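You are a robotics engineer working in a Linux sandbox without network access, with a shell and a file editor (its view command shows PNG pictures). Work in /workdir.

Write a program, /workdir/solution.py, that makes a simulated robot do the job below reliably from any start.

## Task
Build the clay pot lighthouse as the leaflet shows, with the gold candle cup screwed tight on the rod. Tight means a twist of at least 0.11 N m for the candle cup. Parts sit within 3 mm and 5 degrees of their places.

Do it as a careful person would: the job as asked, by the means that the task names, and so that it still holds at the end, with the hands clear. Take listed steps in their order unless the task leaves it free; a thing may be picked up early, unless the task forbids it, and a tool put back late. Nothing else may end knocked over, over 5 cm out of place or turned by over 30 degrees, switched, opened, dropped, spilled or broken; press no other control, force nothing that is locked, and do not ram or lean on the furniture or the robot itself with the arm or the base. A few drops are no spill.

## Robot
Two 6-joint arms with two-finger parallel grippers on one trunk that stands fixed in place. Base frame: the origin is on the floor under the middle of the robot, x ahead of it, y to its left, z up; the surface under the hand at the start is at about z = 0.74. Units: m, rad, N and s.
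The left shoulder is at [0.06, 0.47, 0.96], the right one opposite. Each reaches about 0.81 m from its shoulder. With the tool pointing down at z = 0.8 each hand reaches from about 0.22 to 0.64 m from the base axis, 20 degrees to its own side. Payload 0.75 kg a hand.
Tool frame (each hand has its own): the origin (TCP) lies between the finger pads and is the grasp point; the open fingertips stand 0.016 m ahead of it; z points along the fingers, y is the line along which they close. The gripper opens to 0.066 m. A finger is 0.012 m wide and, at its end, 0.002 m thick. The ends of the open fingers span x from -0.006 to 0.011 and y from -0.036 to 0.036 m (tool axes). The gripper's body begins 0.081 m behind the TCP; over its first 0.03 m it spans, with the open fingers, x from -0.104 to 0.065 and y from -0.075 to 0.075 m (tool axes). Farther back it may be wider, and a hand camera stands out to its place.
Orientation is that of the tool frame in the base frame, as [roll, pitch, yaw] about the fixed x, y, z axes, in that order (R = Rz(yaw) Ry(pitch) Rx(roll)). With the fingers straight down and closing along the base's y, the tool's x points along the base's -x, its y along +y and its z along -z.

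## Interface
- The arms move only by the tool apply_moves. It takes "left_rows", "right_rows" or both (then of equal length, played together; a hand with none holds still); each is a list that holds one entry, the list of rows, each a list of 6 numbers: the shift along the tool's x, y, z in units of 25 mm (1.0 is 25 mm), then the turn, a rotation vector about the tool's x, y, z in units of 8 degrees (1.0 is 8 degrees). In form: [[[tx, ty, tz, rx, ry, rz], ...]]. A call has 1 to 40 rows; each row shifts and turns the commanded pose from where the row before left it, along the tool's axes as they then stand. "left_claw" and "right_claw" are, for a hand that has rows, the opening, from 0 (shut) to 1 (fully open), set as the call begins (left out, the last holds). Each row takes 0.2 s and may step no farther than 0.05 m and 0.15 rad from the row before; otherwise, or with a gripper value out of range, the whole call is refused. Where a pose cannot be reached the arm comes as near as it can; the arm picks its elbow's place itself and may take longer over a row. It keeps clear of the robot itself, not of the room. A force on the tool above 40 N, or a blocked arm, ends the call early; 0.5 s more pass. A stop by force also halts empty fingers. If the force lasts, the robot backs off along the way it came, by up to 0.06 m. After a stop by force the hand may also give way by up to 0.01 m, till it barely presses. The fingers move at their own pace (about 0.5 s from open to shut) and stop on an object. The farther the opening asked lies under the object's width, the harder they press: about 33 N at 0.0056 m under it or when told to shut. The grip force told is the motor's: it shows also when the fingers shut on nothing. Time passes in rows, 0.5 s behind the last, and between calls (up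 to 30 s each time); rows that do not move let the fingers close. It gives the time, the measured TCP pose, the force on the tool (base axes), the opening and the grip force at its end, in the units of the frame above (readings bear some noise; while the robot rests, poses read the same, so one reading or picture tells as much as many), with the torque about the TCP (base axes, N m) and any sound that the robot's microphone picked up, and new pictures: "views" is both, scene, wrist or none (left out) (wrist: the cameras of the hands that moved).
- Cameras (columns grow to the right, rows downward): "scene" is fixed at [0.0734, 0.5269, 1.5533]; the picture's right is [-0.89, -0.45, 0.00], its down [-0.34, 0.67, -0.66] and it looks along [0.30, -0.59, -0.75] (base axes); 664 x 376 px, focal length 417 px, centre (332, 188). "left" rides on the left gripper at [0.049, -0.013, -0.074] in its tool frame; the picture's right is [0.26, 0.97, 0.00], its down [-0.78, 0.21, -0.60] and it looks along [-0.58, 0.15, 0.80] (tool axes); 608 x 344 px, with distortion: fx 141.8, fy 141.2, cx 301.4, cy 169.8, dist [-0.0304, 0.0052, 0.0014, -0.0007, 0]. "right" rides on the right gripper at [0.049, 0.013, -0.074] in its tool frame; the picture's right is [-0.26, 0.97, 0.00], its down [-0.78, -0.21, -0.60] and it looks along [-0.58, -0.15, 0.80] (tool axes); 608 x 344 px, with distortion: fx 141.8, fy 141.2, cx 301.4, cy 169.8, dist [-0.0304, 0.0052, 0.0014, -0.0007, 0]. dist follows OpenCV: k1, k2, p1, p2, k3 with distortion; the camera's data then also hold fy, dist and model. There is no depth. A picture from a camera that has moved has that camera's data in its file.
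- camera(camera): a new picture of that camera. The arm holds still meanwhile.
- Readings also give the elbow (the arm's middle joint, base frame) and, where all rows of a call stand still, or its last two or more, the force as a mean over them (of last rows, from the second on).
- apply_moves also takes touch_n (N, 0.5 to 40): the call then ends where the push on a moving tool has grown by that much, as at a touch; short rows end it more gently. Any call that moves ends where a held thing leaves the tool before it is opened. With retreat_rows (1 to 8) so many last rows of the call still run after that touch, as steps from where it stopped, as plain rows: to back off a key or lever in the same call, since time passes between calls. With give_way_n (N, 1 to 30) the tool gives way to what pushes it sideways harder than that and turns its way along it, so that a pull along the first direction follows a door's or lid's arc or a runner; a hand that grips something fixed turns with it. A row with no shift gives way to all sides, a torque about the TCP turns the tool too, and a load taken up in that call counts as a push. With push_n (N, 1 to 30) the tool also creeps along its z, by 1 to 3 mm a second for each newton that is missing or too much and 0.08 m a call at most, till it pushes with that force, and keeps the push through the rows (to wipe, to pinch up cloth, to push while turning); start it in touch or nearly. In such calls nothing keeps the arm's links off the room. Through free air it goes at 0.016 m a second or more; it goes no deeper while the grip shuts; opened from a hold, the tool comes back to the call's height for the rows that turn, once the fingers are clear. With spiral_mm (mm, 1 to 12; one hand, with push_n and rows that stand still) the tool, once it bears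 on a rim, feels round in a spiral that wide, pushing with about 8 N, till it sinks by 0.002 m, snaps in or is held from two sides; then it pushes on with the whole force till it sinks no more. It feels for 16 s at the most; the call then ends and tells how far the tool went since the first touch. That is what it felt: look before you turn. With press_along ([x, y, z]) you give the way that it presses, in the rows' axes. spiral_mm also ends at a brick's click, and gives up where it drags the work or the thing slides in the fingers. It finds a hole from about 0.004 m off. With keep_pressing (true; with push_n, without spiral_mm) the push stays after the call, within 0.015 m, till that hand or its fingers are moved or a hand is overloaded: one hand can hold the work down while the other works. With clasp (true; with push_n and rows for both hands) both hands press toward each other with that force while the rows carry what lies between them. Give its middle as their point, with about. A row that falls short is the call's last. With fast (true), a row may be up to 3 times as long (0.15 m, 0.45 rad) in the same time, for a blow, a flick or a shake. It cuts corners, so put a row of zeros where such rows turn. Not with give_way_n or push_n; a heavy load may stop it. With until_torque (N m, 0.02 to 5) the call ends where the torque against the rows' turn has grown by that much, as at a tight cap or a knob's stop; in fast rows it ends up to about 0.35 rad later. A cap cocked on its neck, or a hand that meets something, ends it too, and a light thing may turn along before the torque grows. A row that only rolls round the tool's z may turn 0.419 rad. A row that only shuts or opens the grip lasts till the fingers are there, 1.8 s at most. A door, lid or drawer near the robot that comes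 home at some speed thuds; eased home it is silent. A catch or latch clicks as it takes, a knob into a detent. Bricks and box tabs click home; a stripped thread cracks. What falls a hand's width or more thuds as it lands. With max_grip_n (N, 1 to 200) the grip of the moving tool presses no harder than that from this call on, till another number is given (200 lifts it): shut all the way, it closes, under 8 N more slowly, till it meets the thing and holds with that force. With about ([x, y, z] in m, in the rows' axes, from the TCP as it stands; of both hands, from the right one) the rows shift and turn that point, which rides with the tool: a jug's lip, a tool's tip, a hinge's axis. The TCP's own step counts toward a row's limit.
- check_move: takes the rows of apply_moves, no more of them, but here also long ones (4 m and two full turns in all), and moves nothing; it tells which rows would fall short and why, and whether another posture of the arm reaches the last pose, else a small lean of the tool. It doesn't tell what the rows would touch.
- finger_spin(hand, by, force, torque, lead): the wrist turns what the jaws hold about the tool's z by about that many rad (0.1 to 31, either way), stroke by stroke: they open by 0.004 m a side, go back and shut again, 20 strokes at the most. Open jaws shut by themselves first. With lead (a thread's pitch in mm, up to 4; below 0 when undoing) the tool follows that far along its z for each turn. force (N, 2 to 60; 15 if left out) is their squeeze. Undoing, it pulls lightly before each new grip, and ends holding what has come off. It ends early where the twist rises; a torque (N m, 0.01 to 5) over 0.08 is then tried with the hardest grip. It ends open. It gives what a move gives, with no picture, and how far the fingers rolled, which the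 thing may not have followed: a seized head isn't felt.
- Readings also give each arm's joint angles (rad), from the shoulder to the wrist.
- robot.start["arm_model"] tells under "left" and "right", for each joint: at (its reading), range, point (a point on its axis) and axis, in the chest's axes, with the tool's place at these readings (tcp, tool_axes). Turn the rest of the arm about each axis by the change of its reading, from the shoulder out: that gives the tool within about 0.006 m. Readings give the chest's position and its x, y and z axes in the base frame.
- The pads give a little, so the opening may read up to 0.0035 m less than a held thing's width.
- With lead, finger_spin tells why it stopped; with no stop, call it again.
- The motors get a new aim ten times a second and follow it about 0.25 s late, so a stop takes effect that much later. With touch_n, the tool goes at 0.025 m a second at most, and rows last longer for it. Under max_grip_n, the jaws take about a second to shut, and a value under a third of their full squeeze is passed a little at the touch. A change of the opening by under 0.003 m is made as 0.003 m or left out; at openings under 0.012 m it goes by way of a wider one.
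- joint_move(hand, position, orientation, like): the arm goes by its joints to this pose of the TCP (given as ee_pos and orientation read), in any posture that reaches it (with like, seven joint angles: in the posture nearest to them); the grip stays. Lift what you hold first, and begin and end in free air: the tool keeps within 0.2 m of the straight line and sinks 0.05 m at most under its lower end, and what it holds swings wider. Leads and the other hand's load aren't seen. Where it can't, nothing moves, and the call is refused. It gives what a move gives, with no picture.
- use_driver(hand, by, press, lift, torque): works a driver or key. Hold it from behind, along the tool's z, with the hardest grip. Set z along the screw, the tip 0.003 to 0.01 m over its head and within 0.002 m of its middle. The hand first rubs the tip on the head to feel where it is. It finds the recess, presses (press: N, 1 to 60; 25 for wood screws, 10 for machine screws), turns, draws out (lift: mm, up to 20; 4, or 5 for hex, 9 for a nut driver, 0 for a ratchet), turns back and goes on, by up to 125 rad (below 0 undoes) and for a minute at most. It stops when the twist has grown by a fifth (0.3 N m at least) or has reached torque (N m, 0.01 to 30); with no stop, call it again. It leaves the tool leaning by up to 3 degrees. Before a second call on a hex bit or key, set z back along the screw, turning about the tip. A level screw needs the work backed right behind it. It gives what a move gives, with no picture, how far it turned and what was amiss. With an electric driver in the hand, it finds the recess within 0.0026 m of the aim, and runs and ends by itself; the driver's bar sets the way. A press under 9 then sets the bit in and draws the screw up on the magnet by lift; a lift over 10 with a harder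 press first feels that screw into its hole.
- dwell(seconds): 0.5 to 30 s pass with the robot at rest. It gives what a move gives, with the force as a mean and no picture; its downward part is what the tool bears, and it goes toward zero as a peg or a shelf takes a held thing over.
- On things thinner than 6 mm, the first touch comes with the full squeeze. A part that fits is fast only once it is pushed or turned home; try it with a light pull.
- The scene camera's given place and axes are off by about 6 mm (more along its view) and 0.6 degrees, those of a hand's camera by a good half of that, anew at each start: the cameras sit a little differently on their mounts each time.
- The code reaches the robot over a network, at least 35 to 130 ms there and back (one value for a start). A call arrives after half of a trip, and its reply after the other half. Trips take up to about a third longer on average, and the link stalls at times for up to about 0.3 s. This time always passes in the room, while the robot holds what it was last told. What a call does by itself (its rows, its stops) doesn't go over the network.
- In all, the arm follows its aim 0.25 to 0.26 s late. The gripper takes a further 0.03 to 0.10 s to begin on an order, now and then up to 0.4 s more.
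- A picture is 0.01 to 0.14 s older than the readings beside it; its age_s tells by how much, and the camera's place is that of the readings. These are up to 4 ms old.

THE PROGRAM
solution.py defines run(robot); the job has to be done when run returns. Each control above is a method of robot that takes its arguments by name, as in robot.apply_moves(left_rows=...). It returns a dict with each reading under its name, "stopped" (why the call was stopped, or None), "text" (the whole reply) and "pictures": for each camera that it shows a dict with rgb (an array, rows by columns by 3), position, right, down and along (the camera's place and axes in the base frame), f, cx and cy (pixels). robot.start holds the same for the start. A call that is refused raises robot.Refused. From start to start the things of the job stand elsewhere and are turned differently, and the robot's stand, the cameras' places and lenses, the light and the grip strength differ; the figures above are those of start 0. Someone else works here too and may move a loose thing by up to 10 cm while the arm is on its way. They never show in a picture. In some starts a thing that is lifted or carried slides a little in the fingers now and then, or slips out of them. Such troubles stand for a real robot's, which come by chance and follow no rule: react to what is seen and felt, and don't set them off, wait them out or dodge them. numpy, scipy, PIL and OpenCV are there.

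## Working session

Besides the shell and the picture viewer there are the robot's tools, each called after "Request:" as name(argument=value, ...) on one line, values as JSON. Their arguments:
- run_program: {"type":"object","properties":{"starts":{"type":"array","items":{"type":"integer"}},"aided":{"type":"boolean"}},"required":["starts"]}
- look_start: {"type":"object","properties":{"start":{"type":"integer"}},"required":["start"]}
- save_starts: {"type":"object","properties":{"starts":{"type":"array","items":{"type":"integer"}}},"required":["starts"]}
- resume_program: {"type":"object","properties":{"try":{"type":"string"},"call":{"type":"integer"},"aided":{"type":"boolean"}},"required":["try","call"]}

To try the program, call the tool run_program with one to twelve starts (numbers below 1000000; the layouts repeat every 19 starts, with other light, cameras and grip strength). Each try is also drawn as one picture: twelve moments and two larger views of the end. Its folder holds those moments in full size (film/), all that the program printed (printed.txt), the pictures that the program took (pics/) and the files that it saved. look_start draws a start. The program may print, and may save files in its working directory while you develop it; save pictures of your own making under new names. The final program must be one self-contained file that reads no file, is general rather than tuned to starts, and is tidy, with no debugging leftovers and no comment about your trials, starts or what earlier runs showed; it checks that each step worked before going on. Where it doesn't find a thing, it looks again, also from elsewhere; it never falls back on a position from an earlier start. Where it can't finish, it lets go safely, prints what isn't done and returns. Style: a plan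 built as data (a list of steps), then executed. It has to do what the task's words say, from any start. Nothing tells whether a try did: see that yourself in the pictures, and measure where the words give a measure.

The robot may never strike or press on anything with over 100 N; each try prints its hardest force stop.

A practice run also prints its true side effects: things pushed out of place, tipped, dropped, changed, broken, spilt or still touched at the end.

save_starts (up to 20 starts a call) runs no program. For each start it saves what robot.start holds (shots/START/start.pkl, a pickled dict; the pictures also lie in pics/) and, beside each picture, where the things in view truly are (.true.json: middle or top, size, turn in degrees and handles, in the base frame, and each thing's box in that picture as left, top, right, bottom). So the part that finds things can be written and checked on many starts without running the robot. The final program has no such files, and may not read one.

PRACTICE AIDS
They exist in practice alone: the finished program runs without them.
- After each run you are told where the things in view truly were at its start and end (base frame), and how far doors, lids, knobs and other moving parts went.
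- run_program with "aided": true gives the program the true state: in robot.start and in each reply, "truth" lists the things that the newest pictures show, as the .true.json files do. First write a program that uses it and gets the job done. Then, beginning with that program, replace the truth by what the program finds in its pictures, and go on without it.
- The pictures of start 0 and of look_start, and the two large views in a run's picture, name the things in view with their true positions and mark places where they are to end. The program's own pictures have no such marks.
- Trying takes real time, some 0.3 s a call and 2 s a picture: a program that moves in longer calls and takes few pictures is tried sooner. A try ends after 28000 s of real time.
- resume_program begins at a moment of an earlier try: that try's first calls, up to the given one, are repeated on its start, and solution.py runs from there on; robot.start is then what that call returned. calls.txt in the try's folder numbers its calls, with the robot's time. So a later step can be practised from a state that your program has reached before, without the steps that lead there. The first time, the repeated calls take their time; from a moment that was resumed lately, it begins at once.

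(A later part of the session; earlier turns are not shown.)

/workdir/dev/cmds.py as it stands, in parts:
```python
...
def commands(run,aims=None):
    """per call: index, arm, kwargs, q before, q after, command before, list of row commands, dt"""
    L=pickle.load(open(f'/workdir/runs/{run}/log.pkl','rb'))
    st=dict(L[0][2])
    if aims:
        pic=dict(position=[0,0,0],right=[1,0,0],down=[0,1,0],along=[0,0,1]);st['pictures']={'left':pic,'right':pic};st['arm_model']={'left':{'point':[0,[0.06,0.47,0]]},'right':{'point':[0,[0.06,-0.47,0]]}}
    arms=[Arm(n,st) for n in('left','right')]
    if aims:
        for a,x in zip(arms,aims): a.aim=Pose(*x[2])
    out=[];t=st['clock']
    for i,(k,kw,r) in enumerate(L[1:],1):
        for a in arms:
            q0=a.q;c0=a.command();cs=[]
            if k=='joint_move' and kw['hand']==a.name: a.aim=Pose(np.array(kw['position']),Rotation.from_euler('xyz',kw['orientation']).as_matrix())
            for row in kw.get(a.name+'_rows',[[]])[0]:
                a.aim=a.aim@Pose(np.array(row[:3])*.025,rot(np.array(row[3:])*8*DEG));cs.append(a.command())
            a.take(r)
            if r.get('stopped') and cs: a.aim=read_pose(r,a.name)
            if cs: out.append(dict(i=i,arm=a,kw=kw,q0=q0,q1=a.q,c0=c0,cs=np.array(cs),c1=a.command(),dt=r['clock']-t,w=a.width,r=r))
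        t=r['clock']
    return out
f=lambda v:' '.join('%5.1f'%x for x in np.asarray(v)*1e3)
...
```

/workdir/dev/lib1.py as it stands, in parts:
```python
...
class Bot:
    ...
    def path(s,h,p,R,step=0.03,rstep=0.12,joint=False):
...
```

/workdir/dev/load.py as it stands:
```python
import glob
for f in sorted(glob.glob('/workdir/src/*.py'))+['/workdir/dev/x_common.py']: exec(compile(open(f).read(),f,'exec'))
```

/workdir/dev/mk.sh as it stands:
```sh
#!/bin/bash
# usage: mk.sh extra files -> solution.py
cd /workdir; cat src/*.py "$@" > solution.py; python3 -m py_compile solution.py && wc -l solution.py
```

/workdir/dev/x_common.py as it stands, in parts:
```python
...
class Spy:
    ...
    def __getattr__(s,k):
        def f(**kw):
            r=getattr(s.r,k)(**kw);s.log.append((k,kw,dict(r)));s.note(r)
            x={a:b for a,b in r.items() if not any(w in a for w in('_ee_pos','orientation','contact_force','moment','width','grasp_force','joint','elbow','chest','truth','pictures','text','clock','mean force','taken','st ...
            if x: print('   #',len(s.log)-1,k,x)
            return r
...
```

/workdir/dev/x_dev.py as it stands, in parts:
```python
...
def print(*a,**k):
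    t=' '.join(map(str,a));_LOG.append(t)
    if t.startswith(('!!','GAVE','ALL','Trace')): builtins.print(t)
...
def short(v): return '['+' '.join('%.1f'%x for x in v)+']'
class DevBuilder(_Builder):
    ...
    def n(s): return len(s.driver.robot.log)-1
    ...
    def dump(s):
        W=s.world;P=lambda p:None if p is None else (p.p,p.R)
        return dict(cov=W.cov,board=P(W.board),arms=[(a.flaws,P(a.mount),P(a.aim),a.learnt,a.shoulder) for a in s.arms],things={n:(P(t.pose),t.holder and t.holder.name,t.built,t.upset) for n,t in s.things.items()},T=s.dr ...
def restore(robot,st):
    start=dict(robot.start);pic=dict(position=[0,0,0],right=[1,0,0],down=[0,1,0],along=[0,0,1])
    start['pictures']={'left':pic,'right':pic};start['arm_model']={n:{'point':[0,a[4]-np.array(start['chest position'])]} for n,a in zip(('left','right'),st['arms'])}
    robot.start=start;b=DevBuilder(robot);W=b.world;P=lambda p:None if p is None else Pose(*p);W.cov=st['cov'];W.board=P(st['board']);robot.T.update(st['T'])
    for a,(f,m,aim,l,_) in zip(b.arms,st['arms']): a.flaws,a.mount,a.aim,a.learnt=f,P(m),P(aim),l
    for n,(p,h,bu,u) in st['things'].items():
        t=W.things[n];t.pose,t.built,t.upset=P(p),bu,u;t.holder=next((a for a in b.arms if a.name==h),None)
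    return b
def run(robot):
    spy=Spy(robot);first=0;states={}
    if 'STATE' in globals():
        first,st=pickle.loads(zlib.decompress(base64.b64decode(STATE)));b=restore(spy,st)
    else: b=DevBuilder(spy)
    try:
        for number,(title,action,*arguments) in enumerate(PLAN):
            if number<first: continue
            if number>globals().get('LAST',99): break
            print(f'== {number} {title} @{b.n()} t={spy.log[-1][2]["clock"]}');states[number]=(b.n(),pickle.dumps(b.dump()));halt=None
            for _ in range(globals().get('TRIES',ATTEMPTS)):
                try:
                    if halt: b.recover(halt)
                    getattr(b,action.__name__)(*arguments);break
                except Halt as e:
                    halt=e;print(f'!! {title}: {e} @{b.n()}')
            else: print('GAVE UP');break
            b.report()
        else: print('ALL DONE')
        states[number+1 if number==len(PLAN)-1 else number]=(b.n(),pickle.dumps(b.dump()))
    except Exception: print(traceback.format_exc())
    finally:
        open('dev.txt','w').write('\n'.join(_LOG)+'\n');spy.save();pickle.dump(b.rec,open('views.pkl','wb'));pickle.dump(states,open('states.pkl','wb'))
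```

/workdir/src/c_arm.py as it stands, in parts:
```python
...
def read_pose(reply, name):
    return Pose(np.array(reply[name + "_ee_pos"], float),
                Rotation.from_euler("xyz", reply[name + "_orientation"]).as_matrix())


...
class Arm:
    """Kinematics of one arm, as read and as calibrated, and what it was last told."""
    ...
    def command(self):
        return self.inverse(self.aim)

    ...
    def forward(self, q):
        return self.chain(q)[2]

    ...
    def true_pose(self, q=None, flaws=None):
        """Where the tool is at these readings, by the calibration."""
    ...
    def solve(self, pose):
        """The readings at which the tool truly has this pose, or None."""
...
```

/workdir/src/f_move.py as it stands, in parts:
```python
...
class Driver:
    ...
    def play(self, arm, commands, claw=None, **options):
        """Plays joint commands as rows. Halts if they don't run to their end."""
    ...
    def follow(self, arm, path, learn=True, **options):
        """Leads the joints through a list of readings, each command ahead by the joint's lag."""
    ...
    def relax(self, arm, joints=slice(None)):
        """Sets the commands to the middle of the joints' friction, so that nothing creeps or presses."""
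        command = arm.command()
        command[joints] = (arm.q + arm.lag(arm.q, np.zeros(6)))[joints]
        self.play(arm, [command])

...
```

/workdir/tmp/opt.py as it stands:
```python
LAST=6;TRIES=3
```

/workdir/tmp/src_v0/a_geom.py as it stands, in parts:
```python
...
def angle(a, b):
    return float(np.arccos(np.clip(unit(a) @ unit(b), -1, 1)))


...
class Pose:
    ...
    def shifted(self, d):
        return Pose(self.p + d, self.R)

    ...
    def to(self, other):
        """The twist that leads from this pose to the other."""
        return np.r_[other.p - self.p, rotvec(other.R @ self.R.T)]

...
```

```bash
cd /workdir && python3 - <<'E'
import pickle
L=pickle.load(open('runs/016_start0/log.pkl','rb'))
for i in (430,432,435,436,437,441):
    T={t['name']:t for t in L[i][2].get('truth',[]) or []}
    print(i,[(n[-6:],T[n]['yaw'],T[n]['foot_top_z'][0]) for n in ('lighthouse base','candle cup','gallery saucer','small blue pot') if n in T],L[i][2]['right_joint angles'][-1],L[i][2]['right_moment'])
print(L[0][2]['text'][:300])
E
for r in 011 012 013; do echo == $r; tail -n 14 runs/${r}_start2/printed.txt | cut -c1-220; done; cat dev/x2.py | head -70
```

```text
430 [('e base', -60.0, 0.749), ('le cup', 47.0, 0.914), ('saucer', 60.0, 0.897), ('ue pot', -93.0, 0.857)] -0.068 [-0.04, 0.07, 0.02]
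432 [('e base', -60.0, 0.749), ('le cup', 47.0, 0.913), ('saucer', 60.0, 0.897), ('ue pot', -93.0, 0.857)] -0.068 [-0.04, 0.04, -0.01]
435 [('e base', -60.0, 0.749), ('le cup', 47.0, 0.907), ('saucer', 60.0, 0.897), ('ue pot', -93.0, 0.857)] -0.07 [-0.13, -0.19, 0.0]
436 [('e base', 76.0, 0.749), ('le cup', -174.0, 0.907), ('saucer', -164.0, 0.897), ('ue pot', 44.0, 0.857)] -2.681 [-0.05, -0.14, -0.29]
437 [('e base', 73.0, 0.749), ('le cup', -119.0, 0.906), ('saucer', -167.0, 0.897), ('ue pot', 40.0, 0.857)] 2.693 [-0.03, 0.18, 0.04]
441 [('e base', 73.0, 0.749), ('le cup', -119.0, 0.906), ('saucer', -167.0, 0.897), ('ue pot', 40.0, 0.857)] 2.693 [0.14, -0.16, -0.02]
clock: 0.0
left_ee_pos: [0.2739, 0.096, 1.0752]
left_orientation: [3.129, -0.007, -3.142]
left_contact_force: [0.2, -0.2, 0.1]
left_moment: [0.04, -0.01, 0.01]
left_width: 0.0661
left_grasp_force: 0.0
left_joint angles: [1.051, 0.267, 0.0, 1.166, 0.0, 1.723, 1.049]
left_elbow: [0.128, 0.3521, 1.234]
== 011
{'stopped': 'the arm has no room for the strokes', 'clock': 397.7, 'right_ee_pos': [0.4214, -0.0522, 0.9354], 'right_orientation': [-3.131, 0.019, 0.934], 'right_contact_force': [-3.2, -2.9, -0.1], 'right_moment': [0.13,
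{'name': 'candle cup', 'centre': [0.422, -0.046, 0.918], 'size': [0.043, 0.043, 0.023], 'yaw': 45.0, 'tilt': 0, 'foot_top_z': [0.907, 0.93]} {'name': 'lighthouse base', 'centre': [0.422, -0.046, 0.83], 'size': [0.12, 0.1
   # 22 finger_spin {'stopped': 'the arm has no room for the strokes', 'fingers rolled': 0.052, 'strokes': 3}
{'stopped': 'the arm has no room for the strokes', 'clock': 423.3, 'right_ee_pos': [0.4208, -0.0542, 0.9346], 'right_orientation': [-3.115, 0.028, 0.93], 'right_contact_force': [-0.1, 0.5, 0.6], 'right_moment': [0.02, -0
{'name': 'candle cup', 'centre': [0.422, -0.047, 0.918], 'size': [0.043, 0.043, 0.023], 'yaw': 44.0, 'tilt': 0, 'foot_top_z': [0.907, 0.93]} {'name': 'lighthouse base', 'centre': [0.422, -0.047, 0.83], 'size': [0.12, 0.1
   # 25 finger_spin {'stopped': 'the arm has no room for the strokes', 'fingers rolled': 0.052, 'strokes': 3}
{'stopped': 'the arm has no room for the strokes', 'clock': 448.8, 'right_ee_pos': [0.4207, -0.0547, 0.9357], 'right_orientation': [-3.098, 0.031, 0.925], 'right_contact_force': [0.0, 1.3, 0.6], 'right_moment': [-0.08, -
{'name': 'candle cup', 'centre': [0.422, -0.047, 0.918], 'size': [0.043, 0.043, 0.023], 'yaw': 43.0, 'tilt': 0, 'foot_top_z': [0.907, 0.93]} {'name': 'lighthouse base', 'centre': [0.422, -0.047, 0.83], 'size': [0.12, 0.1
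   # 28 finger_spin {'stopped': 'the arm has no room for the strokes', 'fingers rolled': 0.052, 'strokes': 3}
{'stopped': 'the arm has no room for the strokes', 'clock': 474.4, 'right_ee_pos': [0.4209, -0.0547, 0.9364], 'right_orientation': [-3.091, 0.031, 0.923], 'right_contact_force': [-3.5, -1.0, 0.2], 'right_moment': [-0.15,
{'name': 'candle cup', 'centre': [0.422, -0.047, 0.918], 'size': [0.043, 0.043, 0.023], 'yaw': 43.0, 'tilt': 0, 'foot_top_z': [0.907, 0.93]} {'name': 'lighthouse base', 'centre': [0.422, -0.047, 0.83], 'size': [0.12, 0.1
   # 31 finger_spin {'stopped': 'the force on the tool changed by as much as was asked; the commanded pose is now the measured one', 'fingers rolled': 0.017, 'strokes': 1}
{'stopped': 'the force on the tool changed by as much as was asked; the commanded pose is now the measured one', 'clock': 514.3, 'right_ee_pos': [0.4226, -0.0553, 0.9648], 'right_orientation': [-3.087, 0.056, 0.936], 'ri
{'name': 'candle cup', 'centre': [0.422, -0.047, 0.918], 'size': [0.043, 0.043, 0.023], 'yaw': 43.0, 'tilt': 0, 'foot_top_z': [0.907, 0.93]} {'name': 'lighthouse base', 'centre': [0.422, -0.047, 0.83], 'size': [0.12, 0.1
== 012
away 369.6 None None None [0.852, 0.836, 0.0, 0.679, 0.012, 1.655, 0.007] [0.4244, -0.0494, 0.9338] F [10.4, 11.2, 1.8] M [-0.05, 0.08, 0.05] 0.0422 10.0 | cup -165.0 [0.424, -0.045, 0.919] [0.906, 0.931] 2 base -91.0 [0
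   # 3 finger_spin {'fingers rolled': 0.506, 'strokes': 1}
spin 0.5 374.6 None 0.506 1 [0.853, 0.834, 0.0, 0.682, 0.012, 1.651, 0.501] [0.4241, -0.049, 0.9339] F [7.6, 8.1, 1.5] M [-0.08, 0.04, 0.05] 0.0639 0.1 | cup 167.0 [0.424, -0.045, 0.918] [0.907, 0.93] 0 base -92.0 [0.424
   # 5 finger_spin {'fingers rolled': 0.995, 'strokes': 1}
spin 1 382.0 None 0.995 1 [0.853, 0.831, 0.0, 0.689, 0.014, 1.648, 1.503] [0.4236, -0.049, 0.9341] F [5.9, 6.7, 0.3] M [-0.11, 0.03, 0.01] 0.0639 0.1 | cup 110.0 [0.423, -0.046, 0.918] [0.907, 0.93] 0 base -105.0 [0.423,
   # 7 finger_spin {'stopped': 'the arm has no room for the strokes', 'fingers rolled': 1.1, 'strokes': 4}
spin 2 411.7 the arm has no room for the strokes 1.1 4 [0.845, 0.827, 0.0, 0.787, 0.021, 1.567, 3.06] [0.4239, -0.0539, 0.9064] F [-3.4, -2.1, 0.0] M [0.06, -0.03, 0.03] 0.0586 13.0 | cup 50.0 [0.423, -0.047, 0.918] [0.9
   # 9 finger_spin {'stopped': 'the force on the tool changed by as much as was asked; the commanded pose is now the measured one'}
spin 4 434.2 the force on the tool changed by as much as was asked; the commanded pose is now the measured one 0.0 0 [0.845, 0.843, 0.0, 0.602, 0.014, 1.737, 3.005] [0.4249, -0.0546, 0.9531] F [-6.9, -8.5, -3.5] M [0.15,
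   # 11 finger_spin {'stopped': 'the jaws are shut, and hold nothing'}
spin 10 439.4 the jaws are shut, and hold nothing 0.0 0 [0.846, 0.841, 0.0, 0.611, 0.012, 1.73, 3.011] [0.4249, -0.0542, 0.9513] F [2.4, 1.4, -0.9] M [0.09, 0.02, 0.02] 0.0 18.5 | cup 50.0 [0.423, -0.047, 0.918] [0.907, 
== 013
stroke 11 580.5  [0.855, 0.805, 0.0, 0.759, 0.009, 1.588, 2.686] [0.4235, -0.0498, 0.9277] F [1.6, 1.8, 1.3] M [0.03, 0.07, -0.02] 0.0 24.7 | cup 140.0 [0.384, -0.04, 0.916] [0.905, 0.928] 0 base -134.0 [0.384, -0.04, 0.
ease 582.1  [0.853, 0.806, 0.0, 0.695, 0.009, 1.646, 2.691] [0.4236, -0.0495, 0.9455] F [-9.4, -10.3, -3.3] M [0.15, -0.08, -0.01] 0.0 25.1 | cup 140.0 [0.384, -0.04, 0.916] [0.905, 0.928] 0 base -134.0 [0.384, -0.04, 0.
open 584.0  [0.855, 0.806, 0.0, 0.689, 0.009, 1.655, 2.691] [0.4235, -0.0499, 0.9476] F [-1.6, -2.3, -0.9] M [0.0, 0.04, -0.01] 0.0577 0.0 | cup 140.0 [0.384, -0.04, 0.916] [0.905, 0.928] 0 base -134.0 [0.384, -0.04, 0.8
back 588.4  [0.855, 0.808, 0.0, 0.689, 0.009, 1.655, -2.69] [0.4234, -0.05, 0.9471] F [-4.2, -4.2, -2.1] M [0.05, 0.02, -0.01] 0.0577 0.1 | cup 140.0 [0.384, -0.04, 0.916] [0.905, 0.928] 0 base -134.0 [0.384, -0.04, 0.83
shut 593.4  [0.853, 0.806, 0.0, 0.702, 0.009, 1.641, -2.698] [0.4237, -0.0498, 0.9438] F [2.2, 2.7, 1.9] M [0.02, 0.05, -0.01] 0.0 0.1 | cup 140.0 [0.384, -0.04, 0.916] [0.905, 0.928] 0 base -134.0 [0.384, -0.04, 0.83] 0
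press 594.8  [0.853, 0.806, 0.0, 0.744, 0.009, 1.595, -2.698] [0.4246, -0.0488, 0.9314] F [5.0, 5.3, 1.8] M [-0.09, 0.17, 0.0] 0.0 0.0 | cup 140.0 [0.384, -0.04, 0.916] [0.905, 0.928] 0 base -134.0 [0.384, -0.04, 0.83] 0
more 595.8  [0.853, 0.806, 0.0, 0.747, 0.009, 1.595, -2.684] [0.424, -0.0497, 0.9305] F [-2.9, -3.8, -0.6] M [0.15, -0.06, 0.06] 0.0 0.2 | cup 140.0 [0.384, -0.04, 0.916] [0.905, 0.928] 0 base -134.0 [0.384, -0.04, 0.83]
more 596.7  [0.853, 0.806, 0.0, 0.747, 0.007, 1.592, -2.67] [0.4245, -0.0494, 0.9303] F [4.6, 5.1, 2.8] M [-0.09, 0.08, 0.03] 0.0 0.0 | cup 140.0 [0.384, -0.04, 0.916] [0.905, 0.928] 0 base -134.0 [0.384, -0.04, 0.83] 0
more 597.6  [0.853, 0.806, 0.0, 0.747, 0.007, 1.599, -2.644] [0.4238, -0.0502, 0.9303] F [-5.6, -5.6, -2.0] M [0.17, -0.08, 0.0] 0.0 0.2 | cup 140.0 [0.384, -0.04, 0.916] [0.905, 0.928] 0 base -134.0 [0.384, -0.04, 0.83]
more 598.6  [0.853, 0.806, 0.0, 0.747, 0.01, 1.597, -2.625] [0.4235, -0.0496, 0.9302] F [2.2, 3.6, 2.1] M [-0.09, 0.12, 0.05] 0.0 0.0 | cup 140.0 [0.384, -0.04, 0.916] [0.905, 0.928] 0 base -134.0 [0.384, -0.04, 0.83] 0
more 599.5  [0.853, 0.806, 0.0, 0.747, 0.009, 1.595, -2.608] [0.4239, -0.0497, 0.9301] F [2.7, 3.3, 1.4] M [-0.07, 0.11, 0.0] 0.0 0.1 | cup 140.0 [0.384, -0.04, 0.916] [0.905, 0.928] 0 base -134.0 [0.384, -0.04, 0.83] 0
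more 600.5  [0.853, 0.806, 0.0, 0.756, 0.009, 1.588, -2.581] [0.4238, -0.0496, 0.9278] F [4.1, 4.6, 2.0] M [-0.05, 0.11, 0.05] 0.0 0.1 | cup 140.0 [0.384, -0.04, 0.916] [0.905, 0.928] 0 base -134.0 [0.384, -0.04, 0.83] 0
more 601.5  [0.855, 0.806, 0.0, 0.756, 0.007, 1.588, -2.564] [0.4238, -0.0497, 0.9278] F [-0.2, -0.9, -0.2] M [0.04, 0.02, 0.0] 0.0 0.1 | cup 140.0 [0.384, -0.04, 0.916] [0.905, 0.928] 0 base -134.0 [0.384, -0.04, 0.83] 
more 602.4  [0.855, 0.806, 0.0, 0.756, 0.01, 1.588, -2.546] [0.4234, -0.0493, 0.9278] F [1.1, -0.2, 0.7] M [-0.01, 0.06, 0.04] 0.0 0.0 | cup 140.0 [0.384, -0.04, 0.916] [0.905, 0.928] 0 base -134.0 [0.384, -0.04, 0.83] 0
def run(robot):
    x=X(robot);W=x.W;D=x.D;L,R=x.arms
    try:
        st=lambda a,y:x.travel(a,Pose(np.array([0.31,-y*a.sign,0.98]),tool_axes(0,8*DEG)))
        st(L,0.36);st(R,0.10);D.pictures(x.arms)
        st(R,0.36);st(L,0.10);D.pictures(x.arms)
        st(L,0.36);x.spy.camera(camera='scene')
    except Exception:
        import traceback;print(traceback.format_exc())
    finally:
        x.save()
```

```bash
cd /workdir && export OMP_NUM_THREADS=1; python3 dev/cmds.py 016_start0 68 92 l | cut -c1-170; grep -h "dip\|==" runs/016_start2/dev.txt runs/016_start7/dev.txt | cut -c1-80
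```

```text
 68 l n28 dc 350.2 398.2 -1046.0 630.1 315.1 | dq 349.1 362.7 -1034.2 623.9 313.6 | lead-droop   1.9  25.6 -15.9  -5.1  14.6 | dp -101.8 -322.0 118.0
 69 l n 1 dc   0.0   0.0   0.0   0.0   0.0 | dq   0.1   0.7  -1.9  -0.1   1.2 | lead-droop   1.8  24.9 -14.0  -5.0  13.3 | dp  -0.0  -0.1   0.2
 70 l n15 dc  -6.3   9.0 205.9  23.4 -195.1 | dq  -2.2  14.7 176.2  17.5 -175.1 | lead-droop  -2.3  19.3  15.7   0.9  -7.0 | dp  -1.1  -0.8 -62.3
 71 l n 1 dc   0.0   0.0   0.0   0.0   0.0 | dq  -0.2  -0.1   1.1   0.2  -1.1 | lead-droop  -2.0  19.4  14.5   0.8  -6.0 | dp   0.1   0.1  -0.3
 72 l n 4 dc  -1.8   5.5  35.8   7.7 -42.0 | dq  -2.0   1.6  39.1   9.8 -43.6 | lead-droop  -1.8  23.3  11.2  -1.3  -4.3 | dp  -0.4   0.4 -12.2
 73 l n 1 dc   2.5   0.0 -11.4  -6.9   5.2 | dq   0.1   0.2   2.9  -0.0  -4.2 | lead-droop   0.5  23.1  -3.1  -8.2   5.0 | dp   0.0  -0.1  -0.9
 74 l n 1 dc   0.0   0.0   0.0   0.0   0.0 | dq   0.2  -0.1   0.8  -0.1  -0.8 | lead-droop   0.4  23.1  -4.0  -8.1   5.8 | dp  -0.1   0.0  -0.2
 75 l n 1 dc   0.0   4.4   0.1   8.3   0.0 | dq   1.1   1.3  -1.4  -1.2   1.0 | lead-droop  -0.7  26.2  -2.4   1.4   4.8 | dp  -0.4  -0.3  -0.4
 76 l n 1 dc  -0.0   3.3  -0.3 -18.4   1.6 | dq  -0.6   6.8  -1.3  -9.2   6.2 | lead-droop  -0.2  22.6  -1.4  -7.8   0.0 | dp   1.1   1.8  -4.5
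 77 l n 1 dc   0.1   0.1  -0.1  17.4  -7.5 | dq   0.2   2.2  -0.7   8.0  -4.9 | lead-droop  -0.3  20.6  -0.8   1.6  -2.5 | dp  -0.8  -1.5  -0.6
 78 l n 1 dc   0.1   0.0  -0.0   0.1   6.5 | dq   0.0  -0.8   2.4   1.7  -7.8 | lead-droop  -0.2  21.4  -3.2  -0.0  12.0 | dp   0.2  -0.9   0.3
 79 l n 1 dc   0.0   0.1  -0.1 -12.5   2.1 | dq  -0.2   0.4  -0.1  -5.6   0.1 | lead-droop   0.0  21.0  -3.3  -6.9  14.0 | dp   0.9   0.5  -0.3
 80 l n 1 dc  -0.1   0.1  -0.3  12.9   3.4 | dq   0.6   1.1  -1.5   5.4  14.0 | lead-droop  -0.7  20.0  -2.0   0.6   3.2 | dp  -2.2   1.3  -1.4
 81 l n 1 dc   0.0   0.0   0.0   0.0   0.0 | dq   0.2   0.2  -0.4  -0.1   0.2 | lead-droop  -0.9  19.8  -1.7   0.7   3.0 | dp  -0.1  -0.1   0.0
 82 l n 1 dc  -0.0   0.1  -0.2 -12.4 -10.4 | dq  -0.2  -1.3   2.3  -5.5 -11.6 | lead-droop  -0.7  21.3  -4.1  -6.1   4.3 | dp   1.7  -0.9   1.0
 83 l n 1 dc  -0.1   0.2  -0.3  10.7   7.5 | dq  -0.5   1.6  -2.5   8.6   1.5 | lead-droop  -0.3  19.9  -1.9  -4.1  10.4 | dp  -0.8  -0.7  -0.1
 84 l n 1 dc   0.0   0.1  -0.2  -6.1   4.4 | dq  -0.1  -0.2   1.1  -5.7  -0.5 | lead-droop  -0.1  20.2  -3.2  -4.5  15.2 | dp   0.8   0.6  -0.3
 85 l n 1 dc  -0.0   0.2  -0.3   6.3   2.2 | dq   0.4  -0.9   3.6   6.3   9.8 | lead-droop  -0.5  21.1  -7.1  -4.5   7.4 | dp  -2.3   1.6  -1.7
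 86 l n 1 dc   0.1   0.2  -0.4  -5.6 -15.4 | dq  -0.1   5.6 -12.7  -6.3  -0.4 | lead-droop  -0.2  16.0   5.2  -3.9  -7.6 | dp   2.2  -1.8   1.4
 87 l n 1 dc  -0.1  -0.1   0.1   3.4  22.9 | dq  -0.2  -1.6   5.6   0.3  -3.0 | lead-droop  -0.1  17.3  -0.3  -0.7  18.3 | dp  -0.2   0.6  -0.9
 88 l n 1 dc   0.0   0.0   0.0   0.0   0.0 | dq   0.4   0.2   0.6  -1.3   1.2 | lead-droop  -0.5  17.1  -0.9   0.6  17.1 | dp  -0.2   0.3  -0.5
 89 l n 1 dc   0.0 -52.5  -0.1   0.3  -1.2 | dq   0.4 -12.2  -2.7   1.8  11.8 | lead-droop  -0.9 -23.3   1.7  -0.9   4.2 | dp  -1.0   0.6   7.8
 90 l n 1 dc  -0.0  53.8   0.3  -4.6 -14.5 | dq   0.9   2.7   4.7  -2.8  -7.3 | lead-droop  -1.8  27.8  -2.7  -2.6  -2.9 | dp  -0.0  -0.2  -2.9
 91 l n 1 dc   0.1   0.2  -0.4  -2.4  -4.0 | dq   0.1  -0.8   3.4  -0.2  -6.6 | lead-droop  -1.9  28.8  -6.5  -4.8  -0.3 | dp   0.2  -0.4  -0.2
 92 l n 1 dc  -0.0   0.2  -0.3  -0.8  -2.6 | dq   0.2   4.7  -3.5   0.1   1.8 | lead-droop  -2.1  24.3  -3.3  -5.7  -4.7 | dp  -0.0  -0.3  -1.8
== 0 find the parts @0 t=0.0
== 1 set up the base @12 t=20.8
== 2 put on the red pot @44 t=73.9
   dip True moved [0.2 0.5 -11.1] left -0.4 @90
== 3 put on the white pot @101 t=156.1
   dip True moved [0.1 -0.7 -13.5] left -0.8 @131
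== 4 put on the blue pot @140 t=221.7
   dip True moved [-0.6 -0.4 -9.6] left -1.6 @183
== 5 put on the saucer @190 t=290.9
   dip True moved [-1.2 -1.0 -14.0] left -2.4 @238
== 6 start the cup on the rod @245 t=361.4
== 0 find the parts @0 t=0.0
== 1 set up the base @12 t=22.2
== 2 put on the red pot @36 t=63.4
   dip True moved [-0.9 1.4 -10.8] left -1.2 @77
== 3 put on the white pot @89 t=142.4
   dip True moved [-1.1 -0.5 -12.9] left -2.9 @122
== 4 put on the blue pot @129 t=206.6
   dip True moved [-1.8 0.6 -10.2] left -1.6 @172
== 5 put on the saucer @179 t=283.9
   dip True moved [0.7 -0.9 -12.8] left -1.0 @213
== 6 start the cup on the rod @219 t=345.1
```

```bash
cd /workdir && export OMP_NUM_THREADS=1; cat > tmp/t1.py <<'E'
exec(open('/workdir/dev/cmds.py').read().split("if __name__")[0])
for run in ('016_start0','016_start2','016_start7'):
  C=commands(run)
  for n in('left','right'):
    D=np.array([np.delete(d['r'][n+'_joint angles'],2)-d['q1'] for d in C if d['arm'].name==n])
    print(run,n,len(D),'mean',f(D.mean(0)),'sd',f(D.std(0)))
C=commands('016_start0')
for d in C:
    if 76<=d['i']<=88 and d['arm'].name=='left': print(d['i'],f(np.delete(d['r']['left_joint angles'],2)),'|',f(d['q1']),'| c',f(d['c1']))
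print(C[0]['arm'].shoulder, pickle.load(open('runs/016_start0/log.pkl','rb'))[0][2]['arm_model']['left'])
E
python3 tmp/t1.py
```

```text
016_start0 left 239 mean   0.1   0.4  -0.2   0.3   0.4  -1.1 sd   0.8   0.9   1.5   1.4   1.4   1.6
016_start0 right 245 mean   0.4   0.7  -0.7  -0.1   0.4  -0.4 sd   0.8   0.8   1.4   1.3   1.5   1.4
016_start2 left 131 mean   0.1   0.7  -0.2   0.2   0.1  -1.1 sd   0.7   0.9   1.4   2.0   1.3   1.8
016_start2 right 203 mean   0.3   0.6  -0.1   0.0   0.2  -0.6 sd   0.6   0.9   1.4   1.2   1.3   1.2
016_start7 left 168 mean  -0.2   0.6  -0.2   0.3  -0.2  -1.2 sd   0.7   0.9   1.4   1.4   1.5   1.6
016_start7 right 108 mean   0.1   1.2  -1.1  -0.0   0.3  -0.5 sd   0.8   1.0   1.4   1.7   1.6   1.9
76 1082.0 752.0 962.0  26.0 941.0  38.0 | 1082.5 751.5 961.1  26.8 942.2  39.0 | c 1082.4 751.1 959.7  19.0 932.8  42.5
77 1082.0 754.0 962.0  35.0 937.0  38.0 | 1082.7 753.7 960.3  34.8 937.3  38.7 | c 1082.5 751.2 959.6  36.4 925.4  42.7
78 1084.0 754.0 962.0  37.0 932.0  38.0 | 1082.7 752.9 962.7  36.5 929.4  39.9 | c 1082.5 751.2 959.5  36.5 931.9  42.7
79 1084.0 754.0 962.0  30.0 932.0  38.0 | 1082.5 753.4 962.7  30.9 929.5  38.7 | c 1082.6 751.3 959.4  24.0 934.0  42.8
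80 1084.0 754.0 962.0  37.0 944.0  38.0 | 1083.2 754.5 961.1  36.3 943.5  40.4 | c 1082.5 751.5 959.1  36.9 937.4  42.7
81 1084.0 754.0 962.0  37.0 944.0  38.0 | 1083.4 754.7 960.8  36.1 943.6  40.7 | c 1082.5 751.5 959.1  36.9 937.4  42.7
82 1084.0 756.0 960.0  31.0 934.0  38.0 | 1083.2 753.4 963.1  30.6 932.0  39.6 | c 1082.5 751.6 958.9  24.5 926.9  42.6
83 1084.0 756.0 960.0  38.0 934.0  38.0 | 1082.6 754.9 960.5  39.2 933.5  38.5 | c 1082.4 751.7 958.6  35.1 934.4  42.5
84 1084.0 756.0 962.0  31.0 934.0  38.0 | 1082.5 754.8 961.6  33.6 933.0  37.3 | c 1082.4 751.8 958.5  29.0 938.8  42.6
85 1084.0 756.0 962.0  38.0 946.0  38.0 | 1082.9 753.8 965.3  39.8 942.9  39.1 | c 1082.4 752.0 958.1  35.3 941.0  42.5
86 1084.0 759.0 953.0  33.0 942.0  38.0 | 1082.8 759.4 952.6  33.5 942.5  37.9 | c 1082.5 752.2 957.7  29.7 925.5  42.7
87 1084.0 759.0 956.0  33.0 942.0  38.0 | 1082.5 757.8 958.1  33.8 939.5  37.5 | c 1082.4 752.1 957.8  33.1 948.5  42.6
88 1084.0 759.0 956.0  33.0 942.0  38.0 | 1082.9 758.0 958.8  32.5 940.6  38.8 | c 1082.4 752.1 957.8  33.1 948.5  42.6
[0.06 0.47 0.96] {'at': [1.05104, 0.26669, 0.0, 1.1664, 0.00052, 1.72229, 1.04964], 'range': [[-3.05433, 3.05433], [-1.81514, 1.22173], [0.0, 0.0], [0.03491, 3.10669], [-3.05433, 3.05433], [-1.8326, 2.19911], [-3.05433, 3.05433]], 'point': [[0.06, 0.47, -0.048], [0.06, 0.47, 0.0], [0.06, 0.47, 0.0], [0.1278, 0.3515, 0.2737], [0.2262, 0.1796, 0.3011], [0.2754, 0.0936, 0.3148], [0.2746, 0.0948, 0.2101]], 'axis': [[0.0, 0.0, -1.0], [0.8679, 0.4967, 0.0], [0.0, 0.0, 0.0], [0.8679, 0.4967, 0.0], [-0.492, 0.8597, -0.1371], [0.868, 0.4966, -0.0005], [0.0073, -0.0118, 0.9999]], 'slides': [False, False, False, False, False, False, False], 'tcp': [0.274, 0.0959, 0.1151], 'tool_axes': [[-1.0, 0.0007, 0.0065], [0.0007, 0.9999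, 0.0118], [-0.0065, 0.0118, -0.9999]]}
```

```bash
cd /workdir && export OMP_NUM_THREADS=1; cat dev/quant.py | head -30; cat > tmp/t1.py <<'E'
exec(open('/workdir/dev/cmds.py').read().split("if __name__")[0])
Q=2*np.pi/4096
for run in ('016_start0','016_start2','016_start7'):
  L=pickle.load(open(f'/workdir/runs/{run}/log.pkl','rb'))
  for n in('left','right'):
    a=Arm(n,L[0][2])
    J=np.array([np.delete(r[n+'_joint angles'],2) for _,_,r in L]);P=[read_pose(r,n) for _,_,r in L]
    ph=np.angle(np.exp(2j*np.pi*J/Q).mean(0))/2/np.pi*Q; coh=abs(np.exp(2j*np.pi*J/Q).mean(0))
    Jq=np.round((J-ph)/Q)*Q+ph
    res=np.array([a.forward(j).to(p) for j,p in zip(Jq,P)])
    same=np.array([np.all(J[i]==J[i-1]) for i in range(1,len(J))]);d=(res[1:]-res[:-1])
    ident=np.array([np.all(P[i].p==P[i-1].p) for i in range(1,len(J))])
    print(run,n,'coh',coh.round(2),'ph',f(ph),'\n   mean',f(res.mean(0)),'sd',f(res.std(0)),'| same',same.sum(),'identical',(same&ident).sum(),f(d[same].std(0)/2**.5),'| moved',f(d[~same].std(0)/2**.5))
E
python3 tmp/t1.py
```

```text
exec(open('/workdir/dev/load.py').read())
def ser(L,n,qt,qr):
    a=Arm(n,L[0][2]);out=[]
    for i,(k,kw,r) in enumerate(L):
        if 'left_ee_pos' not in r: continue
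        rows=kw.get(n+'_rows',[[]])[0]
        for row in rows:
            t=np.array(row[:3])*.025;w=np.array(row[3:])*8*DEG
            if qt: t=np.round(t/qt)*qt
            if qr: w=np.round(w/qr)*qr
            a.aim=a.aim@Pose(t,rot(w))
        a.take(r);out.append((i,len(rows),a.forward(a.q).to(a.aim),a.inverse(a.aim)-a.q))
    return out
L=pickle.load(open('/workdir/runs/010_start2/log.pkl','rb'))
for qt,qr in [(0,0),(1e-4,0),(1.25e-4,0),(1e-4,1e-3),(1e-4,1e-4),(1e-4,5e-4),(1e-4,2e-4),(1e-4,.005*8*DEG),(1e-4,.01*8*DEG),(1e-4,.01*DEG),(1e-4,.1*DEG)]:
    S=ser(L,'right',qt,qr);g=lambda lo,hi:np.array([s[2] for s in S if lo<=s[0]<=hi])*1e3
    print(qt,round(qr,5));
    for lo,hi in((24,32),(50,55),(72,79),(138,145)): print('   ',g(lo,hi).mean(0).round(1),g(lo,hi).std(0).round(2))
016_start0 left coh [0.07 0.17 0.12 0.1  0.17 0.02] ph   0.0  -0.2  -0.7  -0.4  -0.1  -0.6 
   mean   0.2  -0.1   0.2  -0.6  -0.4   0.9 sd   0.4   0.3   0.4   1.2   1.1   1.2 | same 169 identical 54   0.1   0.1   0.1   0.4   0.3   0.3 | moved   0.3   0.2   0.4   1.1   1.1   0.9
016_start0 right coh [0.22 0.05 0.34 0.16 0.11 0.05] ph  -0.3   0.1  -0.5   0.5   0.2   0.1 
   mean   0.0  -0.2   0.2   0.5  -0.3  -0.6 sd   0.3   0.3   0.4   1.1   1.4   1.3 | same 185 identical 75   0.1   0.1   0.1   0.3   0.3   0.3 | moved   0.3   0.3   0.4   1.0   1.2   0.9
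016_start2 left coh [0.13 0.13 0.16 0.09 0.11 0.31] ph   0.3   0.1  -0.1   0.3  -0.3   0.1 
   mean   0.1   0.0   0.3  -0.7  -0.2   1.1 sd   0.3   0.3   0.4   1.3   1.3   1.2 | same 134 identical 28   0.0   0.1   0.1   0.3   0.3   0.3 | moved   0.3   0.3   0.4   0.9   1.1   1.0
016_start2 right coh [0.15 0.12 0.14 0.31 0.19 0.29] ph   0.5   0.5  -0.5  -0.0   0.2   0.6 
   mean   0.2  -0.1   0.3   0.5  -0.7  -0.8 sd   0.3   0.3   0.4   1.1   1.2   1.1 | same 91 identical 14   0.1   0.1   0.1   0.4   0.3   0.2 | moved   0.3   0.2   0.4   1.0   1.0   0.9
016_start7 left coh [0.19 0.14 0.05 0.14 0.24 0.02] ph  -0.2   0.7  -0.5  -0.4  -0.1   0.1 
   mean  -0.1  -0.0   0.3  -0.5  -0.5   0.8 sd   0.3   0.3   0.4   1.2   1.4   1.2 | same 69 identical 8   0.1   0.1   0.1   0.4   0.4   0.5 | moved   0.3   0.3   0.4   1.0   1.1   1.1
016_start7 right coh [0.28 0.04 0.28 0.04 0.37 0.09] ph   0.4  -0.4  -0.0  -0.4  -0.6  -0.2 
   mean  -0.0  -0.1   0.3   0.6  -0.4  -0.9 sd   0.3   0.3   0.4   1.1   1.3   1.1 | same 115 identical 32   0.0   0.1   0.1   0.3   0.3   0.3 | moved   0.3   0.3   0.4   1.1   1.2   1.1
```

```bash
cd /workdir && export OMP_NUM_THREADS=1; python3 - <<'E'
import re
s=open('dev/x_dev.py').read()
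s=s.replace("""    if 'STATE' in globals():
        first,st=pickle.loads(zlib.decompress(base64.b64decode(STATE)));b=restore(spy,st)
    else: b=DevBuilder(spy)
    try:
""","""    key='%.1f'%robot.start['clock']
    if key in globals().get('STATES',{}):
        first,st,exp=pickle.loads(zlib.decompress(base64.b64decode(STATES[key])));b=restore(spy,st)
    else: b=DevBuilder(spy);exp=None
    try:
        pickle.dump(b.dump(),open('first.pkl','wb'))
        if exp: return globals()[exp](b)
""")
open('dev/x_dev.py','w').write(s)
s=open('dev/x_common.py').read()
s=s.replace("'taken','stops so far')","'taken','stops so far','allow a turn')")
open('dev/x_common.py','w').write(s)
s=open('dev/cmds.py').read()
s=s.replace("""    st=dict(L[0][2])
""","""    st=dict(L[0][2])
    import os
    if 'arm_model' not in st and os.path.exists(f'/workdir/runs/{run}/first.pkl'): aims=pickle.load(open(f'/workdir/runs/{run}/first.pkl','rb'))['arms']
""")
open('dev/cmds.py','w').write(s)
E
cat > dev/state.py <<'E'
# state.py run:step[:experiment[:call]] ... -> tmp/state.py ; prints the calls to resume at
import sys,pickle,base64,zlib,os
exec(open('/workdir/dev/cmds.py').read().split("if __name__")[0])
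out={}
for spec in sys.argv[1:]:
    run,step,*more=spec.split(':');step=int(step)
    n,st=pickle.load(open(f'/workdir/runs/{run}/states.pkl','rb'))[step];st=pickle.loads(st)
    L=pickle.load(open(f'/workdir/runs/{run}/log.pkl','rb'))
    if len(more)>1:
        n=int(more[1])
        for d in commands(run):
            if d['i']<=n:
                k=d['arm'].name=='right';a=list(st['arms'][k]);p=d['arm'].forward(d['c1']);a[2]=(p.p,p.R);st['arms'][k]=tuple(a)
    clock=L[n][2]['clock'];out['%.1f'%clock]=base64.b64encode(zlib.compress(pickle.dumps((step,st,more[0] if more else None))))
    rows=[l for l in open(f'/workdir/runs/{run}/calls.txt')]
    print(spec,'own call',n,'clock',clock,[l.strip()[:60] for l in rows if '%.1f'%clock in l][:2])
open('/workdir/tmp/state.py','w').write('\nSTATES=%r\n'%out)
E
cat > dev/x_exp.py <<'E'

def exp_trim(b):
    arm=b.arms[0];D=b.driver
    D.follow(arm,[arm.solve(arm.true_pose().shifted([0,0,z])) for z in (.01,.02,.03,.04,.05,.06)],learn=False)
    D.follow(arm,[arm.solve(arm.true_pose().shifted([0,0,-z])) for z in (.005,.01)],learn=False)
    D.relax(arm);c=arm.command()
    W=np.array([0,0,0,.6,1,0]);A=np.array([.3,1.6,.9,.6,1,0])
    pats={'A':([-30,-30,-15,0],W),'B':([-40,-40,-30,-20,-10,0],W),'C':([-30,-30,0],W),'D':([30,-26,22,-19,16,-13,10,-7,4,0],W),
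          'E':([24,24,-21,-21,18,18,-15,-15,12,12,-9,-9,6,6,-3,0],W),'F':([24,-23,22,-21,20,-19,18,-17,16,-15,14,-13,12,-11,10,-9,8,-7,6,-5,4,0],W),
          'G':([24,-23,22,-21,20,-19,18,-17,16,-15,14,-13,12,-11,10,-9,8,-7,6,-5,4,0],A),'H':([-30,-30,-22,-15,-8,0],A)}
    for name,(p,w) in pats.items():
        print('pattern',name)
        for off in (0,0,2,4,6,-2,-4,-6,0,3,-3):
            goal=c+off*1e-3*np.array([0,0,0,1,1,0])
            D.play(arm,[goal+x*1e-3*w for x in p])
            t=arm.forward(arm.q);t0=arm.forward(goal)
            print('%3d'%off,short((goal-arm.q)*1e3),short((t.p-t0.p)*1e3),'@',b.n())
E
python3 dev/state.py 016_start0:2:exp_trim:88; dev/mk.sh dev/x_common.py tmp/opt.py tmp/state.py dev/x_dev.py dev/x_exp.py
```

```text
016_start0:2:exp_trim:88 own call 88 clock 134.4 ['88 134.4 s apply_moves']
2044 solution.py
```

Request:
resume_program(try="016_start0", call=88, aided=true)

```text
start 0: the program ran to its end; ended at 402 s after 91 calls; force stops 1, the hardest at 40 N; side effects: tower large is still touched; tower large does not stay where it was left; picture: runs/017_start0/film.png
truly, at the start (base frame, m): lighthouse base middle [0.48, -0.008, 0.83], turned -90.0 degrees; large red pot middle [0.46, 0.223, 0.777], turned -122.0 degrees; medium white pot middle [0.347, -0.324, 0.764], turned -108.0 degrees; small blue pot middle [0.595, 0.239, 0.769], turned -84.0 degrees; gallery saucer middle [0.563, -0.274, 0.754], turned 21.0 degrees; battery candle middle [0.361, -0.005, 0.765], turned 52.0 degrees; lantern tube middle [0.361, 0.087, 0.779], turned 3.0 degrees; lighthouse roof middle [0.443, -0.208, 0.77], turned 10.0 degrees; candle cup middle [0.441, 0.329, 0.751], turned -174.0 degrees; lighthouse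 project board middle [0.56, -0.008, 0.744], turned -90.0 degrees
truly, at the end (base frame, m): lighthouse base middle [0.352, -0.106, 0.83], turned -60.0 degrees; large red pot middle [0.356, -0.112, 0.952], turned 156.0 degrees; medium white pot middle [0.347, -0.324, 0.764], turned -108.0 degrees; small blue pot middle [0.595, 0.239, 0.769], turned -84.0 degrees; gallery saucer middle [0.563, -0.274, 0.754], turned 21.0 degrees; battery candle middle [0.361, -0.005, 0.765], turned 52.0 degrees; lantern tube middle [0.361, 0.087, 0.779], turned 3.0 degrees; lighthouse roof middle [0.443, -0.208, 0.77], turned 10.0 degrees; candle cup middle [0.441, 0.329, 0.751], turned -174.0 degrees; lighthouse project board middle [0.56, -0.008, 0.744], turned -90.0 degrees; teal t-shirt middle [0.528, -0.539, 0.772], its own corners (two of the hem, then the upper outer ends) [[0.503, -0.566, 0.741], [0.513, -0.507, 0.741], [0.498, -0.448, 0.741], [0.572, -0.583, 0.741]], the middle of its top edge [0.543, -0.515, 0.801], 19% lying open; lighthouse leaflet middle [0.734, -0.008, 0.882], turned -90.0 degrees
```

```bash
cd /workdir && export OMP_NUM_THREADS=1; python3 - <<'E'
import re,numpy as np
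np.set_printoptions(precision=1,suppress=True,linewidth=200)
R={}
for l in open('runs/017_start0/dev.txt'):
    if l.startswith('pattern'): k=l.split()[1];R[k]=[]
    elif '[' in l and '#' not in l: R[k].append([float(x) for x in re.findall(r'-?[\d.]+',l)])
for k,v in R.items():
    v=np.array(v)[1:];print(k,'lead mean',v[:,1:6].mean(0),'sd',v[:,1:6].std(0),'pos mean',v[:,7:10].mean(0),'sd',v[:,7:10].std(0))
    print('   j3',v[:,4],'\n   j4',v[:,5])
E
```

```text
A lead mean [ -0.7 -21.1  -0.2   1.    0.5] sd [0.4 0.5 2.2 3.1 4.7] pos mean [ -0.1  -0.5 -13.6] sd [0.6 0.7 0.6]
   j3 [ 3.6  2.   2.4  4.3  4.8 -1.8  0.4 -6.   0.9 -0.3] 
   j4 [ 3.8 10.2  0.8 -1.6 -6.8 -0.5 -3.2  0.1 -3.5  6. ]
B lead mean [ -0.7 -19.6  -2.6  -1.2   3.1] sd [0.5 1.  6.6 2.3 2.6] pos mean [ -0.4  -0.7 -13.3] sd [0.5 0.9 2.4]
   j3 [-0.2 -4.5  1.4  0.7  0.1  1.2 -2.8 -5.   0.3 -3.4] 
   j4 [0.8 4.8 8.9 4.6 2.3 1.2 1.3 0.9 1.2 5.5]
C lead mean [  0.2 -18.1  -1.4  -1.2   2.5] sd [0.6 1.  8.  2.7 6.6] pos mean [  0.1  -0.5 -12. ] sd [0.6 0.9 2.3]
   j3 [ 1.6  2.6 -0.6  0.5 -1.9  2.  -5.1 -3.4 -5.2 -2.6] 
   j4 [  7.3   7.1  -4.8   7.1 -12.6  -0.1   2.3   1.8   6.7  10.5]
D lead mean [  0.3 -16.8  -3.6  -5.4  -4.2] sd [0.9 0.5 4.6 1.7 4.1] pos mean [ -1.2   0.6 -12.6] sd [0.4 0.5 1.5]
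   j3 [-5.5 -2.7 -4.9 -8.5 -5.7 -4.7 -6.9 -5.9 -2.7 -6.7] 
   j4 [  1.3  -6.    1.8 -12.2  -3.   -5.7  -4.2  -0.2  -6.7  -7.3]
E lead mean [ -0.5 -17.6  -0.5  -4.6  -5.4] sd [1.1 1.3 7.2 2.2 3.9] pos mean [ -1.4   0.1 -12. ] sd [0.6 0.7 2.2]
   j3 [-6.2 -6.5 -8.2 -3.7 -2.  -1.7 -6.8 -1.5 -4.1 -5. ] 
   j4 [ -3.1  -7.2  -2.2  -4.4  -9.2  -7.1  -2.1 -14.1  -0.3  -3.9]
F lead mean [ -0.5 -16.7  -1.8  -4.5  -4.2] sd [0.8 1.1 4.4 2.1 5.2] pos mean [ -1.4   0.1 -11.9] sd [0.3 0.6 1.6]
   j3 [-7.2 -6.4 -5.6 -5.6 -4.9 -5.2 -5.2 -2.5 -0.5 -1.6] 
   j4 [  6.9   0.1  -6.9 -11.1   1.   -6.4  -8.9  -8.   -6.3  -2. ]
G lead mean [  0.5 -20.8   1.3  -5.7  -7.7] sd [1.6 2.6 8.8 0.9 5.2] pos mean [ -1.    0.4 -13.6] sd [0.9 0.8 3.6]
   j3 [-7.1 -7.4 -6.1 -5.4 -5.5 -5.1 -5.4 -5.7 -4.2 -4.7] 
   j4 [ -1.1  -8.3 -11.9 -17.1  -1.9  -4.2  -3.2 -11.9 -13.   -4.7]
H lead mean [ 2.6 -0.7  4.  -3.3 -0.9] sd [1.4 2.9 6.7 1.6 4.6] pos mean [1.2 0.  1.1] sd [0.7 0.8 2.5]
   j3 [-4.2 -1.1 -7.2 -4.2 -2.4 -2.7 -3.7 -2.1 -3.4 -2.1] 
   j4 [ 8.5  2.3 -3.9  1.9  1.2 -6.6 -1.5 -4.7 -7.4  1.5]
```

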